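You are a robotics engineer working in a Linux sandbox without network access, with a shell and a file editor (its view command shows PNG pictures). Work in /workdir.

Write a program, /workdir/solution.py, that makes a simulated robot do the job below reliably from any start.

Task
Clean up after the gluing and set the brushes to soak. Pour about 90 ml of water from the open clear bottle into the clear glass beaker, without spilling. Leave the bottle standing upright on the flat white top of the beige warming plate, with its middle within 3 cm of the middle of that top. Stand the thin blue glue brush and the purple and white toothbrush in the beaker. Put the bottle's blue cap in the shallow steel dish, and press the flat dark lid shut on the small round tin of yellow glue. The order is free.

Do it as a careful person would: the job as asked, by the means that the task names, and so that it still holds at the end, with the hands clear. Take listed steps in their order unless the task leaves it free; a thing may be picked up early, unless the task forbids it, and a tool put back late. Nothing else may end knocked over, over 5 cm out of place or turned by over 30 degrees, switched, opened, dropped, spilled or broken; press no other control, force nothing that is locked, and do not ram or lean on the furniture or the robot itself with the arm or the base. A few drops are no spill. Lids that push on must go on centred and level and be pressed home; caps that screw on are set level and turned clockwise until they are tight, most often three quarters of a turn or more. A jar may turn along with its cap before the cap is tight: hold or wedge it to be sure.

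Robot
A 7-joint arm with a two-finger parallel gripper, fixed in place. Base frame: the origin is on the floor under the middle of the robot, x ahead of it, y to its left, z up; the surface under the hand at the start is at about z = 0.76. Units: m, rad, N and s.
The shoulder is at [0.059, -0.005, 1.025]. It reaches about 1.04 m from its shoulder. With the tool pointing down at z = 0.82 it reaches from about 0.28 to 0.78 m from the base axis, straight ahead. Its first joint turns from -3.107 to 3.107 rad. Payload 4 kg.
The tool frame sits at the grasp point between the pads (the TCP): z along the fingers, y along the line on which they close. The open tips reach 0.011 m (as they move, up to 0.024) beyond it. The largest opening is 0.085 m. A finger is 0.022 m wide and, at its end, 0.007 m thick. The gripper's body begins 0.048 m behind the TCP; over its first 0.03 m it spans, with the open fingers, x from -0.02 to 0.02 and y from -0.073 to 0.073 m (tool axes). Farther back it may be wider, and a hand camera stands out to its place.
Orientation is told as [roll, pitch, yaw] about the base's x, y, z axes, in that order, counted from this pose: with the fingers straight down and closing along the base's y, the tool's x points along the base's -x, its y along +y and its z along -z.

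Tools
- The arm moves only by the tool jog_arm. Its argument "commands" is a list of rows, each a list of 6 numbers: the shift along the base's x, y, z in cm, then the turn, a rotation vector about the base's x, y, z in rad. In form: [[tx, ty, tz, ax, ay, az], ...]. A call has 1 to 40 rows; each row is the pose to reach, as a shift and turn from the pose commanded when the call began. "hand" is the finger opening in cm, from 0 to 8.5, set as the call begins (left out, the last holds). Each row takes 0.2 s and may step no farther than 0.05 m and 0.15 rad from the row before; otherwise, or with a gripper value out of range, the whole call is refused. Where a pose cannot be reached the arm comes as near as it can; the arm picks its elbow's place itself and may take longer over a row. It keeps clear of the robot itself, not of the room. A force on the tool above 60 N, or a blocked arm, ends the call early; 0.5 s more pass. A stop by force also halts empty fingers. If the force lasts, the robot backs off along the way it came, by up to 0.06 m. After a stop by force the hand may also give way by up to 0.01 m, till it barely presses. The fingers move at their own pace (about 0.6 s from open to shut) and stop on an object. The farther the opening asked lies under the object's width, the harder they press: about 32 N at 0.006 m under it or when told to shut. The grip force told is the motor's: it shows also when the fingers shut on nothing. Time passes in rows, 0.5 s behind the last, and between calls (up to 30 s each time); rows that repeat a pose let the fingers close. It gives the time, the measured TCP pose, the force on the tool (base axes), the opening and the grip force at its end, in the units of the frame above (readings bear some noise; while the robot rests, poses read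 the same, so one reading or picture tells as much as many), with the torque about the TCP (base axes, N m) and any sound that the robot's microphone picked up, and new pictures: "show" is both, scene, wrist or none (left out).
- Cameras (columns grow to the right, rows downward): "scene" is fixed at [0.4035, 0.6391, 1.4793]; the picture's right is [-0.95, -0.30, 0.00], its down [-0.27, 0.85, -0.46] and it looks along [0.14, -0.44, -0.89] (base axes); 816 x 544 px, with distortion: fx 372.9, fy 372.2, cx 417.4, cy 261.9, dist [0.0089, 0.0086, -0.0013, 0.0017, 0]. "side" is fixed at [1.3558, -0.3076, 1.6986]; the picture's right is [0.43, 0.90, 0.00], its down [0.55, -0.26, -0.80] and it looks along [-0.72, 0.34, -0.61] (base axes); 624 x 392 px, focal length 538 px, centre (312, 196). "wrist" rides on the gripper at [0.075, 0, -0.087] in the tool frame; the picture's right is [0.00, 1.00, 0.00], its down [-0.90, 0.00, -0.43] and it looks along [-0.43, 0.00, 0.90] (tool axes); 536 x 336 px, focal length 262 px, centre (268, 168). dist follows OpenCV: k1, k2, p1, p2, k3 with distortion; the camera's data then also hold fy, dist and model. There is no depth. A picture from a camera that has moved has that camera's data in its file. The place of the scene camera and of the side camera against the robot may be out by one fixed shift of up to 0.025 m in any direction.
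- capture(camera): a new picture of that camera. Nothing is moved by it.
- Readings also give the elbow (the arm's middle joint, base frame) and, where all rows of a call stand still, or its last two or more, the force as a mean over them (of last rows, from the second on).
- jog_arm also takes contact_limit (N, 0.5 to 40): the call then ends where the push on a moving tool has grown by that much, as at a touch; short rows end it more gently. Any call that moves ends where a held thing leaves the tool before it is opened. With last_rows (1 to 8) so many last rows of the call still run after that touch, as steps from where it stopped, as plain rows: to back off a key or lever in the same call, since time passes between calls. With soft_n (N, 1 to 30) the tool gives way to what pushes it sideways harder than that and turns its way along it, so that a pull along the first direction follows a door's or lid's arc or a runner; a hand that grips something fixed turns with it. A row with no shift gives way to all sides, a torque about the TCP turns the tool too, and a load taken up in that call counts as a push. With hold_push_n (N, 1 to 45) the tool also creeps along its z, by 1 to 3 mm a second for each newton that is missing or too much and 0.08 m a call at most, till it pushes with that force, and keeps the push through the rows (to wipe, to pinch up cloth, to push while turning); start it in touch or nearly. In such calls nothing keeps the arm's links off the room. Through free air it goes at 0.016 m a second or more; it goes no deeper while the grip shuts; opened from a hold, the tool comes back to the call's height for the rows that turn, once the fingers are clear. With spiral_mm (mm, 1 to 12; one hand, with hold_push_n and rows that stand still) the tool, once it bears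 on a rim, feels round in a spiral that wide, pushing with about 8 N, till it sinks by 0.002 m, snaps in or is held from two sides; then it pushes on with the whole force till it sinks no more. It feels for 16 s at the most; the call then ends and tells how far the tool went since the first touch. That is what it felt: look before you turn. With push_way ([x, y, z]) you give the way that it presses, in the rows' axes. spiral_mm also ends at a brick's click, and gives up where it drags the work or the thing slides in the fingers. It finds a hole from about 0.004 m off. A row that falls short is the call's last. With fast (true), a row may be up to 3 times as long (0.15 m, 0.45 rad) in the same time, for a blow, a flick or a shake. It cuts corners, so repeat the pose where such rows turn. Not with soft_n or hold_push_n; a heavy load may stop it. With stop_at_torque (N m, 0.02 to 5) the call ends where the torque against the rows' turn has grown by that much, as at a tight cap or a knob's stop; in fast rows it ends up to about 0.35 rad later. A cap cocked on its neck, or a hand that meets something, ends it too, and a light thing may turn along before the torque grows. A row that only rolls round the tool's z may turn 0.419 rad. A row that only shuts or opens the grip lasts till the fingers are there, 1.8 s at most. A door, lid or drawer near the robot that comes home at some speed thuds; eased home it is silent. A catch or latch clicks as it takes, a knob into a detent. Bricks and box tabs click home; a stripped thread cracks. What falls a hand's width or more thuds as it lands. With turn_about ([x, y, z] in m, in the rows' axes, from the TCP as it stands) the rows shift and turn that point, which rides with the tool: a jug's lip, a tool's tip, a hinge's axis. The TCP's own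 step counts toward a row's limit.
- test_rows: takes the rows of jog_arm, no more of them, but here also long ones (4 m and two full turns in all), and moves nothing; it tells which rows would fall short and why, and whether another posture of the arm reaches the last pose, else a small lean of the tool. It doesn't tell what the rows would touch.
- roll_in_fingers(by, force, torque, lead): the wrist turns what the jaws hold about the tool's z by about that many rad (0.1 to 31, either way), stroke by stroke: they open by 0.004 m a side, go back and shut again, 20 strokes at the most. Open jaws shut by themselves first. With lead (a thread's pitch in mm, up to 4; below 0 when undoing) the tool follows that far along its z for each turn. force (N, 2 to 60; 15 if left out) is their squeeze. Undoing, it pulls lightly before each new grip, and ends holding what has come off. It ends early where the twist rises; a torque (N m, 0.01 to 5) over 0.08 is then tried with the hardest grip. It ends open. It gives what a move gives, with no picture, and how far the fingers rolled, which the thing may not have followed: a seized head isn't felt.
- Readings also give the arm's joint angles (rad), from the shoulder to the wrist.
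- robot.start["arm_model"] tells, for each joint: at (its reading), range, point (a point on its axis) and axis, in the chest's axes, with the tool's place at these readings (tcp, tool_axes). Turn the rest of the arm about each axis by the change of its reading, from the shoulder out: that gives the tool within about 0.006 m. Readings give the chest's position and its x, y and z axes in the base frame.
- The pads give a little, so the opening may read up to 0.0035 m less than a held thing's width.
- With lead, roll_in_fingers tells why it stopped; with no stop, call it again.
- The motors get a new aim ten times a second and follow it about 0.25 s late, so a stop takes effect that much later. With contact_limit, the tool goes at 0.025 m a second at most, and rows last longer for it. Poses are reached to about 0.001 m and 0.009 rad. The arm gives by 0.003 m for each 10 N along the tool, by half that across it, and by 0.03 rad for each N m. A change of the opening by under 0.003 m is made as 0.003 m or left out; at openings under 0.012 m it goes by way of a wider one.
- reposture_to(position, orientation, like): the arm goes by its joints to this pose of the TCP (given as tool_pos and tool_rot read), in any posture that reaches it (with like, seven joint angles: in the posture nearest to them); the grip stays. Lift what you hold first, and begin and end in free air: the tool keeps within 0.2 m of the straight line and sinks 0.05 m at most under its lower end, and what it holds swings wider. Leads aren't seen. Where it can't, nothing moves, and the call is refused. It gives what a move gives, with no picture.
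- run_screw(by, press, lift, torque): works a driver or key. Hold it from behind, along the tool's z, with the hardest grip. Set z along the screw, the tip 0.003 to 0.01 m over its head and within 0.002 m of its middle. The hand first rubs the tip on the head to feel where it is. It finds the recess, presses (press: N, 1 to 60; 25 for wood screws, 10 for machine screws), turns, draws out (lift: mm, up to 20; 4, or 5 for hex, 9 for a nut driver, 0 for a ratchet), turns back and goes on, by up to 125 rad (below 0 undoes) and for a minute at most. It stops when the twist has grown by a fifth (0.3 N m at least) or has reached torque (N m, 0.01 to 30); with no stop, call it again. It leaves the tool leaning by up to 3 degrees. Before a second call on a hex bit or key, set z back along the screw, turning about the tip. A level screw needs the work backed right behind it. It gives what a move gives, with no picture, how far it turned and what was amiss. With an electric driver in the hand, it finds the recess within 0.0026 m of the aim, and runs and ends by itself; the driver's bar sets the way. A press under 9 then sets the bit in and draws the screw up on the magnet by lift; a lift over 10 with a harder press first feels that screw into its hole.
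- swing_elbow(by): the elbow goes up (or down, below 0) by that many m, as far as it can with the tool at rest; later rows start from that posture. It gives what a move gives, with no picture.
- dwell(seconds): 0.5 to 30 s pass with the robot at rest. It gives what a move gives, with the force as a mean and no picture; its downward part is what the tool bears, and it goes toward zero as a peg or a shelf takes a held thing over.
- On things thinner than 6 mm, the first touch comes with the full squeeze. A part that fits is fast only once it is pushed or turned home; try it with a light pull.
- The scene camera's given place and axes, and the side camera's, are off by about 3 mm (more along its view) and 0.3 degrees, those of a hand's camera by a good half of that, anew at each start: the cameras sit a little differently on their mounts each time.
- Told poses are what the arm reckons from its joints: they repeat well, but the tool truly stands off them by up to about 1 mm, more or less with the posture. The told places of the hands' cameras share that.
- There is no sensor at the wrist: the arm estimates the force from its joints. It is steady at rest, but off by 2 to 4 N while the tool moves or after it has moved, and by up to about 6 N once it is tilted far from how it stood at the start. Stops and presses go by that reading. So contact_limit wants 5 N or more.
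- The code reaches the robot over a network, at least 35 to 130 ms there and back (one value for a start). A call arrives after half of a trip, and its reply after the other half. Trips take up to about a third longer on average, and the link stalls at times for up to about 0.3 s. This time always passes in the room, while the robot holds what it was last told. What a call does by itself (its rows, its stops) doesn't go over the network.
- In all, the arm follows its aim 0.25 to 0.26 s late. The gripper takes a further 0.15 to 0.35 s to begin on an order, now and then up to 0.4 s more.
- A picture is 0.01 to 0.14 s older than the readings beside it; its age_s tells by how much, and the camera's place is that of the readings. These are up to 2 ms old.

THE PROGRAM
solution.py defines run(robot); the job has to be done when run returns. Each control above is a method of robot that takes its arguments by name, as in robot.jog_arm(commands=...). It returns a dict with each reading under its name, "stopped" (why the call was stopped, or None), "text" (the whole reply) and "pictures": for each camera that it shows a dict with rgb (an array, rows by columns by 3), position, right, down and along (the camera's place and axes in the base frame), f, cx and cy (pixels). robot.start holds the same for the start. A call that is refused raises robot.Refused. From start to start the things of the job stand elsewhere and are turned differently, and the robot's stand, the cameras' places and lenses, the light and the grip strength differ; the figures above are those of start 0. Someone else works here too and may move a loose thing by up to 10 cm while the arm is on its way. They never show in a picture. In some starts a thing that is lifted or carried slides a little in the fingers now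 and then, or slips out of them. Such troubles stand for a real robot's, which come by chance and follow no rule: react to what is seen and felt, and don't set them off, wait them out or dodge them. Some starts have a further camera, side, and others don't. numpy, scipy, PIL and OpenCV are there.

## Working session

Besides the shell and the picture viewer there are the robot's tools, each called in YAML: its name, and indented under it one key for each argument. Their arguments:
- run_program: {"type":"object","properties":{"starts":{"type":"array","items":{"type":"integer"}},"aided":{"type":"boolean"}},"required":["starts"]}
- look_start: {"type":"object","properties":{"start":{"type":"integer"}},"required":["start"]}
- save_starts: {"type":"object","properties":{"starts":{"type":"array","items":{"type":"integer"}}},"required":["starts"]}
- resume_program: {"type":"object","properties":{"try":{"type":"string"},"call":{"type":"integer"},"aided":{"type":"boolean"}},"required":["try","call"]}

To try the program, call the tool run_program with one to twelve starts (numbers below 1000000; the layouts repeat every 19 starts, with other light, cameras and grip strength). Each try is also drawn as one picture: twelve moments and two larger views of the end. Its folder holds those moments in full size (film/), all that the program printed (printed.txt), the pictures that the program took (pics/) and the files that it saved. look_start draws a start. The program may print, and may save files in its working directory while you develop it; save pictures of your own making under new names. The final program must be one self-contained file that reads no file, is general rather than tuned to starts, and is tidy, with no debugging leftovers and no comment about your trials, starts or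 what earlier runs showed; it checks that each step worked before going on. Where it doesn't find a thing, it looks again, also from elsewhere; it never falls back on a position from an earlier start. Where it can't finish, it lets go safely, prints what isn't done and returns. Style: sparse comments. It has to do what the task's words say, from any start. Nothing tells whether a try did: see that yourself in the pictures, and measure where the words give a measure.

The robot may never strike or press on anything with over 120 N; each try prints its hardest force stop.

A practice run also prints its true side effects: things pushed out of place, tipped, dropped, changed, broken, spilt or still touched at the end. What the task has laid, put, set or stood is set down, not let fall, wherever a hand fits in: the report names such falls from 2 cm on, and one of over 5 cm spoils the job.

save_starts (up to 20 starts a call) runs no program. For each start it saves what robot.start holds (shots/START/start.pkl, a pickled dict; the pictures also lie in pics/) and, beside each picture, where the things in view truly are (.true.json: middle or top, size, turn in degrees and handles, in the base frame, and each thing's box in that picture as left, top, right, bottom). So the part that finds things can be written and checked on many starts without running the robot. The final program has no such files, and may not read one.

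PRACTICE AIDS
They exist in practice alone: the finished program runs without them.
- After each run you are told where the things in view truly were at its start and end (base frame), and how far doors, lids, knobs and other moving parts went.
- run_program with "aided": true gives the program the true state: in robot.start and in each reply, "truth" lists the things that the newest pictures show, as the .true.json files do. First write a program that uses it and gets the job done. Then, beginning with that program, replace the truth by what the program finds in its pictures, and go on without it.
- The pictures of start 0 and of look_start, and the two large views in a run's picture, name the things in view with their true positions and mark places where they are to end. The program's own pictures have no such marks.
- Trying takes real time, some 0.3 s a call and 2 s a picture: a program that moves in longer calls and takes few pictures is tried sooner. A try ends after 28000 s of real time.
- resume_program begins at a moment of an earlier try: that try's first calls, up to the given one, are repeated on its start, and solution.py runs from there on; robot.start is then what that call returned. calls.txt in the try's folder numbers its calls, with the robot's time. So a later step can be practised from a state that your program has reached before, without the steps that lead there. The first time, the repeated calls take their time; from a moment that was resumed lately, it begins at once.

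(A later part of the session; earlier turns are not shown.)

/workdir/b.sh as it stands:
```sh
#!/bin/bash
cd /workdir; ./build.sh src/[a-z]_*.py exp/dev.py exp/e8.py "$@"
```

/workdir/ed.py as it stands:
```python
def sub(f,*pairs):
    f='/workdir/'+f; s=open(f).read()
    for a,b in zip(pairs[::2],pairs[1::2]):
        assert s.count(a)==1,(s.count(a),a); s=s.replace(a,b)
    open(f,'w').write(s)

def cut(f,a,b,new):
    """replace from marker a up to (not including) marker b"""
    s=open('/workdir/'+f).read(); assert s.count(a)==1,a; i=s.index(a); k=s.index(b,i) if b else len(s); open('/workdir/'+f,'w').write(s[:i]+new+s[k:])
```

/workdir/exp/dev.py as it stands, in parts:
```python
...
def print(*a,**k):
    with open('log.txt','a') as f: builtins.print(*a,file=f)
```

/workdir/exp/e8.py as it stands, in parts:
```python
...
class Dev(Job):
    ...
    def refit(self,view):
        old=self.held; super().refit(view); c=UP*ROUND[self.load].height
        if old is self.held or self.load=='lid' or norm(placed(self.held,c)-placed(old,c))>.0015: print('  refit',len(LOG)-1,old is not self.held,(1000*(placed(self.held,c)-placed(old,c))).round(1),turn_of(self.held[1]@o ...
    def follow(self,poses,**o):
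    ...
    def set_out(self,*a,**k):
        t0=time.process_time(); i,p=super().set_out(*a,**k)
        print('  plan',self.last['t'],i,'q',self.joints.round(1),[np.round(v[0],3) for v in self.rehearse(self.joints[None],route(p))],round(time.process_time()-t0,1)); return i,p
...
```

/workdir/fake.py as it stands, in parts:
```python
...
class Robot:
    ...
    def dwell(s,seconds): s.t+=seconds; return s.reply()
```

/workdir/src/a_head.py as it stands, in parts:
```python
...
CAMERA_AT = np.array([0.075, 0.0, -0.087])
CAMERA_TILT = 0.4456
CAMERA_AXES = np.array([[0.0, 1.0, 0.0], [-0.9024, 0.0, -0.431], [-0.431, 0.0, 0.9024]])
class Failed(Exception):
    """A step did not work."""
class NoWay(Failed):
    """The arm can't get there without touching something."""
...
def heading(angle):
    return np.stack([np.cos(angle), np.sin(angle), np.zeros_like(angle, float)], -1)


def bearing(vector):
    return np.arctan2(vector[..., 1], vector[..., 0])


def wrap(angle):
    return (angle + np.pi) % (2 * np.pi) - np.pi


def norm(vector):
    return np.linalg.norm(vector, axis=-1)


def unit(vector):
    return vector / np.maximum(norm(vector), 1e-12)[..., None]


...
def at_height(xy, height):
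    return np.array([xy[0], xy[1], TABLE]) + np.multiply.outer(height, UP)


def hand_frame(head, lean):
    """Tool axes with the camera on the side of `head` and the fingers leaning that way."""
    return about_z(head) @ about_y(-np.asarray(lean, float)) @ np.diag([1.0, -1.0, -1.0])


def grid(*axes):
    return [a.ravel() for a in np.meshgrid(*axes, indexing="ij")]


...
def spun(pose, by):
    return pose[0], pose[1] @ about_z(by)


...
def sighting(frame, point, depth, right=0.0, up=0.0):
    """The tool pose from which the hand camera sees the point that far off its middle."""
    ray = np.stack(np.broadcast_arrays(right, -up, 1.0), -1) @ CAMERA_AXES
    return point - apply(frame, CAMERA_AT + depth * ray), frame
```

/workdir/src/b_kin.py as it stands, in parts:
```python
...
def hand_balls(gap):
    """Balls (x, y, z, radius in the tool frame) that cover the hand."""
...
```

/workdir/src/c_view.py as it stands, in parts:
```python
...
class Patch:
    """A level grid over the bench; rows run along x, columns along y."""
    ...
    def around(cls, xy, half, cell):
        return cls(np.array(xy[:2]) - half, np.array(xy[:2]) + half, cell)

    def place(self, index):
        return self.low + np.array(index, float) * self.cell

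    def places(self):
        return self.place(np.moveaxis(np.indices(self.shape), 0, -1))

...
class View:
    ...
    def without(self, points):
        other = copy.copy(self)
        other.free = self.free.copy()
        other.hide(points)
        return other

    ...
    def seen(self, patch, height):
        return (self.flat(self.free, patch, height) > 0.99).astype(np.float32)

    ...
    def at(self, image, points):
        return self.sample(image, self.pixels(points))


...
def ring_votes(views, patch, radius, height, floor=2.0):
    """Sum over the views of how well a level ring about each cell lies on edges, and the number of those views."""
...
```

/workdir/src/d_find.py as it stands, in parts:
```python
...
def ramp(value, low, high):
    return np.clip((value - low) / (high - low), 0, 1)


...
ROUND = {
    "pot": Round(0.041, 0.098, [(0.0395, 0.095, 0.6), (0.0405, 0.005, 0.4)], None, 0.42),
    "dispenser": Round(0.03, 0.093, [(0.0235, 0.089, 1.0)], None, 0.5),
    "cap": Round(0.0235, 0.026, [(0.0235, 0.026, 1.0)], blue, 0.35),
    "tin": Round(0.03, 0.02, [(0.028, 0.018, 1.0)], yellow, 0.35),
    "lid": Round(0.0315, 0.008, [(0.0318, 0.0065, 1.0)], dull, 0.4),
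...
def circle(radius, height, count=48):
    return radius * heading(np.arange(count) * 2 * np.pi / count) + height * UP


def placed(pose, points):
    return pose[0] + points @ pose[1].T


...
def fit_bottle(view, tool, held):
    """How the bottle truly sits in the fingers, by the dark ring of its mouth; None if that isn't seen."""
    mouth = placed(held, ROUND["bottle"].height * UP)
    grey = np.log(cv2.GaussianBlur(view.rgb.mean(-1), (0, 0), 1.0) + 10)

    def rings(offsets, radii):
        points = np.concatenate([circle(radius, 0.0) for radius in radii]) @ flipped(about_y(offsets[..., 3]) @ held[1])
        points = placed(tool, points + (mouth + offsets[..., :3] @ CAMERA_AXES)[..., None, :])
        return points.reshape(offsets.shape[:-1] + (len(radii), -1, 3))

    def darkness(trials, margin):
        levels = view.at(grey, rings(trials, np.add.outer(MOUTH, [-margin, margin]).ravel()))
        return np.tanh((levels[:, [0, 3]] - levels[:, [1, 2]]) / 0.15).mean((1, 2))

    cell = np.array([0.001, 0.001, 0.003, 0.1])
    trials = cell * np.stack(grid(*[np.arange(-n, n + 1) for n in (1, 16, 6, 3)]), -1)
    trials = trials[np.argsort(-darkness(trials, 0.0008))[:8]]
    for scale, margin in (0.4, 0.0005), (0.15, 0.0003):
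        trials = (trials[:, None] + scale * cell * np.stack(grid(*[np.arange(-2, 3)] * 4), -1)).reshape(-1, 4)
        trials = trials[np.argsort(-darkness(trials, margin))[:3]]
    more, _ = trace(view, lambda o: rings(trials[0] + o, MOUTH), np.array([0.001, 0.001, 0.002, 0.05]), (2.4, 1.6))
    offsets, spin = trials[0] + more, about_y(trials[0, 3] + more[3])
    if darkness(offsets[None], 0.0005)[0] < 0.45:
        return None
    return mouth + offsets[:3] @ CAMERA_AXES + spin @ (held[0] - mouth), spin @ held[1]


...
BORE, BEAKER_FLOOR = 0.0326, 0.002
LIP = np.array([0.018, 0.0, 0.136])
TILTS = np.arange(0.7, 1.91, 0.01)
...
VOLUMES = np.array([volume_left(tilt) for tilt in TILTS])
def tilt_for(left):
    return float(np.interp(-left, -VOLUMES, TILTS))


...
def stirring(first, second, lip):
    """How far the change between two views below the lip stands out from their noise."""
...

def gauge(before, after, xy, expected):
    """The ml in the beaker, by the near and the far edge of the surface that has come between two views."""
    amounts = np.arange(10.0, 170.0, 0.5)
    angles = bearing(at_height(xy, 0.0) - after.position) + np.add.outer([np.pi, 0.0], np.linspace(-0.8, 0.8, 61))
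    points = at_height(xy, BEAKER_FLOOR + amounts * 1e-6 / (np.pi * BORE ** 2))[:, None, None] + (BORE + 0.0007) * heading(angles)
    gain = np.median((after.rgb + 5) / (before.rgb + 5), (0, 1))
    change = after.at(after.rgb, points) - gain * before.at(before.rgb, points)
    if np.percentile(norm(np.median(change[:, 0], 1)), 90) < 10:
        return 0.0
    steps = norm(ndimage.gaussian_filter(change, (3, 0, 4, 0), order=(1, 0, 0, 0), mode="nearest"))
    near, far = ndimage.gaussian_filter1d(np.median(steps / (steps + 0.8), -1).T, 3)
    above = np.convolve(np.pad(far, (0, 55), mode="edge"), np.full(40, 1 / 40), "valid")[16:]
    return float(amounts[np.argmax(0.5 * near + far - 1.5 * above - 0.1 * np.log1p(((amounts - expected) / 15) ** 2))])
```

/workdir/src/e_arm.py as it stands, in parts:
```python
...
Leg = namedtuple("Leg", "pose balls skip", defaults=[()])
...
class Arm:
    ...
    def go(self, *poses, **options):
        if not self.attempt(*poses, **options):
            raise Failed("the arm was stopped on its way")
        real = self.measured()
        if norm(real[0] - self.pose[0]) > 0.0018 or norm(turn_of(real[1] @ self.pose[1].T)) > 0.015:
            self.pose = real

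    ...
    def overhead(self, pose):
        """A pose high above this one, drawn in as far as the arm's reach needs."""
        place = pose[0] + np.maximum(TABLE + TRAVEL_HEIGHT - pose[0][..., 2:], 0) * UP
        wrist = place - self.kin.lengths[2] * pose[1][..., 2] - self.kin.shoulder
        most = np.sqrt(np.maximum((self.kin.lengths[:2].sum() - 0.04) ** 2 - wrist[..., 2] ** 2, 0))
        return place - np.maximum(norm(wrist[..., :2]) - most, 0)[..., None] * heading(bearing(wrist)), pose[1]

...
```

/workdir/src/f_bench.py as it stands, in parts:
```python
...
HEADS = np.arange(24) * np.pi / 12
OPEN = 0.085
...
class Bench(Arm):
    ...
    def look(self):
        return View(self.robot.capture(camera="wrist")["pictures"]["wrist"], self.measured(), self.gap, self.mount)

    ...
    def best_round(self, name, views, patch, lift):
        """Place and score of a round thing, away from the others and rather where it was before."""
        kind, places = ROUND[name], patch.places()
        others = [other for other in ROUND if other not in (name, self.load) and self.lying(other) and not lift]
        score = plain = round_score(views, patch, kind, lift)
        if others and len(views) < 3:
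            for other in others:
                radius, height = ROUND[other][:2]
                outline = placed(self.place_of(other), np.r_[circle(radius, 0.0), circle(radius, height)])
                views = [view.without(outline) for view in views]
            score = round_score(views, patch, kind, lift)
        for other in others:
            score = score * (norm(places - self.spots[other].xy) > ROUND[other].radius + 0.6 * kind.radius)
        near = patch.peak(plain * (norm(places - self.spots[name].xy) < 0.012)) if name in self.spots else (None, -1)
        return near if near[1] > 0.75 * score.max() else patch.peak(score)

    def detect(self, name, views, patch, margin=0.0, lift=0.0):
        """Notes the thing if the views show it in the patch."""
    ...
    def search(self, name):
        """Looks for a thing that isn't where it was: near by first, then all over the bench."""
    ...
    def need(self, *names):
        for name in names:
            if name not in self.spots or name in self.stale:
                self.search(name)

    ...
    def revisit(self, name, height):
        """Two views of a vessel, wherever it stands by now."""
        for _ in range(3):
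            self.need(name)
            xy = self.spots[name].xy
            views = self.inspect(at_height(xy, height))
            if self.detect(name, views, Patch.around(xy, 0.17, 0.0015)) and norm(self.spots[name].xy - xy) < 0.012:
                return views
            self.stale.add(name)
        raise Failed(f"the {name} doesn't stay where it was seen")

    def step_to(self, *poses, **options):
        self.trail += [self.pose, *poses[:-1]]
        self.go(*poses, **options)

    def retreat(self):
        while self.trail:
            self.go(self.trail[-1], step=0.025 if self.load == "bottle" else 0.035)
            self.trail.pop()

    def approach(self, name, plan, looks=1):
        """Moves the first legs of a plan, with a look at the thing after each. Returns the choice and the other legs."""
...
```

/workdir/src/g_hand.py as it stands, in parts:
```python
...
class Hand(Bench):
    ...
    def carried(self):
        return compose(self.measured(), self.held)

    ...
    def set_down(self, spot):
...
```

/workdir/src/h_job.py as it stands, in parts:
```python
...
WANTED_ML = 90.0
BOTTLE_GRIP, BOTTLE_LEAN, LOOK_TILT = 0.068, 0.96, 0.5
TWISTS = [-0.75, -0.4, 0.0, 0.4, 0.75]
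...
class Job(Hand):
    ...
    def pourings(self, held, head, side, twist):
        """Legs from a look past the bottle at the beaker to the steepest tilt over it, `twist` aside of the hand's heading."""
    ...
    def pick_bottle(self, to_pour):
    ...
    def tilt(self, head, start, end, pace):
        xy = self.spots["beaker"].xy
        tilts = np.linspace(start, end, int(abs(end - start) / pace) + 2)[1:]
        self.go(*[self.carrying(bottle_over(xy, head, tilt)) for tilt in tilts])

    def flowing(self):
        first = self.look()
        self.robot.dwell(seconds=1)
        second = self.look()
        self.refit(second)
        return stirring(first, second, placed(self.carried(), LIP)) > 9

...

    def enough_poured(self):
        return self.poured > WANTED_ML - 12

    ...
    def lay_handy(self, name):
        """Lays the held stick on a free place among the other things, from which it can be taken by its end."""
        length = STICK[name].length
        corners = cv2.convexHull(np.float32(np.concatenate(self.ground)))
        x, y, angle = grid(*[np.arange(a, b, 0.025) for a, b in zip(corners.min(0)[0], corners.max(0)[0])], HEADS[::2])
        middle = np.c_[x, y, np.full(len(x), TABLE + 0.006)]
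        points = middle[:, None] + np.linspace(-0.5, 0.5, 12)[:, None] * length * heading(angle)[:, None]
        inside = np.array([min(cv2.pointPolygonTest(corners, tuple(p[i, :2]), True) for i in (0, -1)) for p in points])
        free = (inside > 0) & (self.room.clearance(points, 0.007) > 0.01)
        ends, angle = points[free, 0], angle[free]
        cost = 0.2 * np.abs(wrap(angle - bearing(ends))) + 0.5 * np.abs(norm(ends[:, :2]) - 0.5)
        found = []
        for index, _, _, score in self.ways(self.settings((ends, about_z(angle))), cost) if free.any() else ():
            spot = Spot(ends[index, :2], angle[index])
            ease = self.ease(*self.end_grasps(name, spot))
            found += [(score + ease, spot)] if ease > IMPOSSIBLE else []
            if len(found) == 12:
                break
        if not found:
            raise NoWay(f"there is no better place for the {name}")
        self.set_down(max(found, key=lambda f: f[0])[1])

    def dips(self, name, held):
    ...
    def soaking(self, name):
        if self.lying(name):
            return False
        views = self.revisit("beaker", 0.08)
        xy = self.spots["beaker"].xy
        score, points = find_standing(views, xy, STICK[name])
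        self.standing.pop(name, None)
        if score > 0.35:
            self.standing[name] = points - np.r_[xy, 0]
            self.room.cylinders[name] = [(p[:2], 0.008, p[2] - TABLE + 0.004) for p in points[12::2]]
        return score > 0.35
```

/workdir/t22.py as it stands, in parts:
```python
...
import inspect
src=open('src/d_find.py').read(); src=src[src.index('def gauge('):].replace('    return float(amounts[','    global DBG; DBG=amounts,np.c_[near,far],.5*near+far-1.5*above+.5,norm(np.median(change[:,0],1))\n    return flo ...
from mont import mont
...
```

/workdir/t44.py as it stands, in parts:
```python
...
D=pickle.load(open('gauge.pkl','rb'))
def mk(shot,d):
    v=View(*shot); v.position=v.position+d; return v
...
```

```bash
cd /workdir && sed -n '/soak 317.7/,/got glue brush 423/p' runs/016_start129/log.txt | cut -c1-260; grep -h "refused" runs/01[46]*/log.txt | cut -c1-100; grep -n -i "refus" runs/016_start129/calls.txt runs/016_start128/calls.txt runs/016_start130/calls.txt| cut -c1-400
```

```text
stand the glue brush in the beaker soak 317.7
  plan 327.6 166 q [ 0.7  0.7  0.   0.8 -0.1  1.5 -2.4] [np.float64(0.516), np.float64(0.088)] 0.3
  detect 63 glue brush 1 True [0.4984 0.4464] moved 0 err [0.4 0.4]
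  got glue brush 338.5 0.0119 22.8
stand the glue brush in the beaker: the arm finds no free way
  plan 348.4 0 q [ 0.7  0.7  0.   0.8 -0.1  1.5 -2.4] [np.float64(0.521), np.float64(0.088)] 0.1
  jog 355.1 to [0.4957 0.4273 0.7791] at [0.4957, 0.4279, 0.7869] load z 0.7658 F [0.1, 0.3, 1.8] 0.0119 22.7 stopped in row 11: the force on the tool changed by as much  
  -> False
stand the glue brush in the beaker soaking 361.0
  -> False
stand the glue brush in the beaker soak 361.0
  plan 364.4 166 q [ 0.7  0.7  0.   0.8 -0.1  1.5 -2.4] [np.float64(0.517), np.float64(0.089)] 0.3
  detect 64 glue brush 1 True [0.4984 0.4472] moved 1 err [-0.6  1.2]
  got glue brush 375.8 0.0119 22.9
  plan 393.1 0 q [ 0.7  0.8 -0.   0.7  0.1  1.9  0.3] [np.float64(0.186), np.float64(0.095)] 0.1
  jog 399.9 to [0.4853 0.3632 0.7792] at [0.4853, 0.3635, 0.7872] load z 0.766 F [-2.4, 0.4, 0.0] 0.0119 23.0 stopped in row 11: the force on the tool changed by as much  
  plan 412.2 18 q [ 0.5  0.2 -0.   1.7 -0.3  0.9  0.7] [np.float64(0.432), np.float64(0.083)] 0.5
  detect 65 glue brush 1 True [0.4764 0.3466] moved 0 err [ 0.4 -0.4]
  got glue brush 423.6 0.0119 23.0
  refused [0.25 0.23 1.07] [ 0.44  0.04  0.    1.84 -0.42  1.43  2.01] t: 350.4 | force: [0.4, -1.5,
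  refused [0.28 0.23 1.07] [ 0.45  0.17  0.    1.7  -0.36  1.54  2.23] t: 350.4 | force: [0.4, -1.5,
  refused [0.26 0.31 1.07] [ 0.15  0.41 -0.82  1.51 -0.12  1.52  1.95] t: 439.2 | force: [0.9, -0.3,
  refused [0.28 0.32 1.07] [ 0.34  0.5  -0.66  1.33 -0.07  1.66  2.17] t: 439.2 | force: [0.9, -0.3,
```

```bash
cd /workdir && cp -r src bak/src_016 && cat ed.py && cat > /tmp/p.py <<'E'
import sys; sys.path.insert(0,'/workdir')
from ed import *
s=open('src/d_find.py').read(); s=s[:s.index('def gauge(')]
s+='''def rim_seen(view, xy):
    """True if the beaker's rim, or the part of it that is in view, lies there."""
    patch = Patch.around(xy, 0.042, 0.001)
    total, count = ring_votes([view], patch, *ROUND["beaker"].rings[0][:2])
    return (total / np.maximum(count, 0.25))[norm(patch.places() - xy) < 0.007].max() > 0.35


def gauge(before, after, xy, least):
    """The ml in the beaker, by how far up its far wall the picture has changed since it held `least`."""
    amounts = np.arange(least, 180.0, 0.5)
    angles = bearing(at_height(xy, 0.0) - after.position) + np.linspace(-0.9, 0.9, 61)
    points = at_height(xy, BEAKER_FLOOR + amounts * 1e-6 / (np.pi * BORE ** 2))[:, None] + (BORE + 0.0007) * heading(angles)
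    old = before.rgb * np.median((after.rgb + 5) / (before.rgb + 5), (0, 1))
    change = norm(ndimage.gaussian_filter(after.at(after.rgb, points) - before.at(old, points), (1, 1.5, 0), mode="nearest"))
    texture = before.at(cv2.GaussianBlur(norm(cv2.morphologyEx(old, cv2.MORPH_GRADIENT, np.ones((3, 3)))), (0, 0), 1.0), points)
    trust = 1 / (1 + (texture / 40) ** 2)
    wet = (trust * (ramp(change - 0.15 * texture, 4, 14) - 0.5)).sum(1) / (trust.sum(1) + 3)
    return float(amounts[np.argmax(np.cumsum(wet))])
'''
open('src/d_find.py','w').write(s)
sub('src/d_find.py','''"""How the bottle truly sits in the fingers, by the dark ring of its mouth; None if that isn't seen."""''','''"""How the bottle sits in the fingers after a slide, by the dark ring of its mouth; None if no slide is seen."""''',
'''    if darkness(offsets[None], 0.0005)[0] < 0.45:
        return None
    return mouth + offsets[:3] @ CAMERA_AXES + spin @ (held[0] - mouth), spin @ held[1]''',
'''    shift = offsets[:3] @ CAMERA_AXES
    if darkness(offsets[None], 0.0005)[0] < 0.45 or norm(np.cross(shift, unit(mouth - CAMERA_AT))) < 0.002:
        return None
    return mouth + shift + spin @ (held[0] - mouth), spin @ held[1]''')
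sub('src/f_bench.py','near[1] > 0.75 * score.max()','near[1] > 0.65 * score.max()',
'''            if self.detect(name, views, Patch.around(xy, 0.17, 0.0015)) and norm(self.spots[name].xy - xy) < 0.012:
                return views
            self.stale.add(name)
''','''            if not self.detect(name, views, Patch.around(xy, 0.07, 0.0015)) or norm(self.spots[name].xy - xy) > 0.012:
                self.search(name)
            if norm(self.spots[name].xy - xy) < 0.012:
                return views
''')
cut('src/h_job.py','    def flowing(self):','    def enough_poured','''    def watch(self):
        """A view that shows the bottle in the fingers and the beaker in its place."""
        view = self.look()
        self.refit(view)
        outline = np.r_[circle(0.021, 0.136), circle(0.036, 0.09), circle(0.036, 0.0)]
        if not rim_seen(view.without(placed(self.carried(), outline)), self.spots["beaker"].xy):
            self.stale.add("beaker")
            raise Failed("the beaker has left its place")
        return view

    def flowing(self):
        first = self.look()
        self.robot.dwell(seconds=1)
        return stirring(first, self.watch(), placed(self.carried(), LIP)) > 5.5

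    def pour_some(self, head):
        """Tilts till the water runs, then on by a little less than the bottle's shape says is wanted."""
        now = tilt_for(self.left + 25) if self.left else 1.0
        try:
            self.tilt(head, LOOK_TILT, now, 0.07)
            self.watch()
            while not self.left and now < TILTS[-1]:
                before, now = now, tilt_for(np.interp(now, TILTS, VOLUMES) - 15)
                self.tilt(head, before, now, 0.025)
                if self.flowing():
                    self.left = np.interp(now, TILTS, VOLUMES) + 7
            amount = (WANTED_ML - self.poured) * (0.87 if self.poured > 30 else 0.75)
            self.left, self.poured = max((self.left or 0) - amount, VOLUMES[-1]), self.poured + min(amount, self.left or 0)
            self.tilt(head, now, tilt_for(self.left), 0.006)
            self.robot.dwell(seconds=4)
        finally:
            self.tilt(head, np.arccos(self.carried()[1][2, 2]), LOOK_TILT, 0.07)

    def pour(self):
        if self.standing:
            raise Failed("a brush stands in the way")
        self.need("bottle", "beaker")
        self.pick_bottle(to_pour=True)
        head, side, twist = grid(HEADS, [-1, 1], TWISTS)
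        index, (rise, hover, over, *_) = self.approach(
            "beaker", lambda: (self.pourings(self.held, head, side, twist), 0.15 * np.abs(twist)))
        beside, before, least, self.held = self.pose, self.view, self.poured, spun(self.held, twist[index])
        self.refit(before)
        for _ in range(5):
            self.step_to(rise, hover, over, step=0.025)
            self.pour_some(head[index] + twist[index])
            self.go(hover, rise, beside, step=0.025)
            del self.trail[-3:]
            self.robot.dwell(seconds=1)
            self.poured = gauge(before, self.watch(), self.spots["beaker"].xy, least)
            if self.poured > WANTED_ML - 5 or self.left == VOLUMES[-1]:
                break
            self.left = self.left if self.poured > 10 else None
        self.retreat()
        if not self.enough_poured():
            raise Failed("too little water has come out")

''')
sub('src/h_job.py','''        if not found:
            raise NoWay(f"there is no better place for the {name}")
        self.set_down(max(found, key=lambda f: f[0])[1])
''','''        for _, spot in sorted(found, key=lambda f: -f[0]):
            with suppress(NoWay):
                return self.set_down(spot)
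        raise NoWay(f"there is no better place for the {name}")
''','''        if score > 0.35:
''','''        if score > 0.6:
''','return score > 0.35','return name in self.standing')
E
python3 /tmp/p.py && grep -n "def enough_poured" -B3 -A3 src/h_job.py
```

```text
def sub(f,*pairs):
    f='/workdir/'+f; s=open(f).read()
    for a,b in zip(pairs[::2],pairs[1::2]):
        assert s.count(a)==1,(s.count(a),a); s=s.replace(a,b)
    open(f,'w').write(s)

def cut(f,a,b,new):
    """replace from marker a up to (not including) marker b"""
    s=open('/workdir/'+f).read(); assert s.count(a)==1,a; i=s.index(a); k=s.index(b,i) if b else len(s); open('/workdir/'+f,'w').write(s[:i]+new+s[k:])
111-        if not self.enough_poured():
112-            raise Failed("too little water has come out")
113-
114:    def enough_poured(self):
115-        return self.poured > WANTED_ML - 12
116-
117-    def park_bottle(self):
```

```bash
cd /workdir && cat > /tmp/p.py <<'E'
import sys; sys.path.insert(0,'/workdir')
from ed import *
sub('src/h_job.py','''            self.poured = gauge(before, self.watch(), self.spots["beaker"].xy, least)
''','''            held, expected = self.held, self.poured
            self.poured = gauge(before, self.watch(), self.spots["beaker"].xy, least)
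            if self.held is not held:
                self.left += max(expected - self.poured, 0)
''','(0.87 if self.poured > 30 else 0.75)','(0.87 if self.poured > 50 else 0.75)')
sub('exp/e8.py',"if old is self.held or self.load=='lid' or norm(placed(self.held,c)-placed(old,c))>.0015:","if old is not self.held or self.load=='lid':")
sub('sm.py',"x<=9","x<=5.5","x>9]","x>5.5]")
E
python3 /tmp/p.py; cat > exp/r_close.py <<'E'
class Dev2(Job):
    def park_bottle(self):
        super().park_bottle()
        xy=self.spots['beaker'].xy
        head,dep,dist=grid(HEADS,[.3,.4,.5],[.19,.22])
        pose=sighting(hand_frame(head+np.pi,-(np.pi/2-dep-CAMERA_TILT)),at_height(xy,.03),dist[:,None])
        legs=[Leg(self.overhead(pose),hand_balls(OPEN)),Leg(pose,hand_balls(OPEN))]; cost=1.0*dep
        for k in range(2):
            try: i,(_,p)=self.set_out(legs,cost)
            except NoWay: return
            self.step_to(p); self.closeup(); self.retreat(); cost=cost+np.maximum(1.2-np.abs(wrap(head-head[i])),0)
    def closeup(self): self.look()
Job=Dev2
E
./b.sh exp/r_close.py && python3 - <<'E'
import sys; sys.argv=['x']
from t44 import *
print([ (n,gauge(mk(b,db),mk(a,da),xy,0.)) for n,b,a,da,db,xy,T in D[-12:]])
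P={}
for n,b,a,da,db,xy,T in D:
    k=n.split('.')[0]; v=mk(a,da); g=gauge(mk(b,db),v,xy,0.)
    if k in P: print(n,g,gauge(P[k][0],v,xy,P[k][1]),end=' | ')
    P[k]=v,g
E
python3 -c "print([(s,s%19) for s in range(50000,50012)])"
```

```text
built
[('016:127.1', 96.5), ('016:128.0', 67.0), ('016:128.1', 93.5), ('016:129.0', 70.5), ('016:129.1', 93.0), ('016:130.0', 95.5), ('016:131.0', 63.0), ('016:131.1', 97.0), ('016:132.0', 60.5), ('016:132.1', 88.5), ('016:134.0', 73.5), ('016:138.0', 114.5)]
012:102.1 115.0 116.0 | 012:107.1 118.0 118.5 | 012:95.1 104.5 104.5 | 012:96.1 46.5 45.0 | 012:96.2 45.5 46.5 | 012:96.3 94.0 87.0 | 014:114.1 80.5 70.0 | 014:116.1 92.5 93.0 | 014:118.1 84.0 83.5 | 014:119.1 84.0 84.0 | 014:120.1 87.5 85.0 | 014:121.1 83.0 81.0 | 014:121.2 87.5 87.5 | 016:123.1 76.0 77.0 | 016:123.2 85.5 85.5 | 016:123.3 91.0 85.5 | 016:127.1 96.5 96.5 | 016:128.1 93.5 94.0 | 016:129.1 93.0 92.5 | 016:131.1 97.0 96.5 | 016:132.1 88.5 88.5 | [(50000, 11), (50001, 12), (50002, 13), (50003, 14), (50004, 15), (50005, 16), (50006, 17), (50007, 18), (50008, 0), (50009, 1), (50010, 2), (50011, 3)]
```

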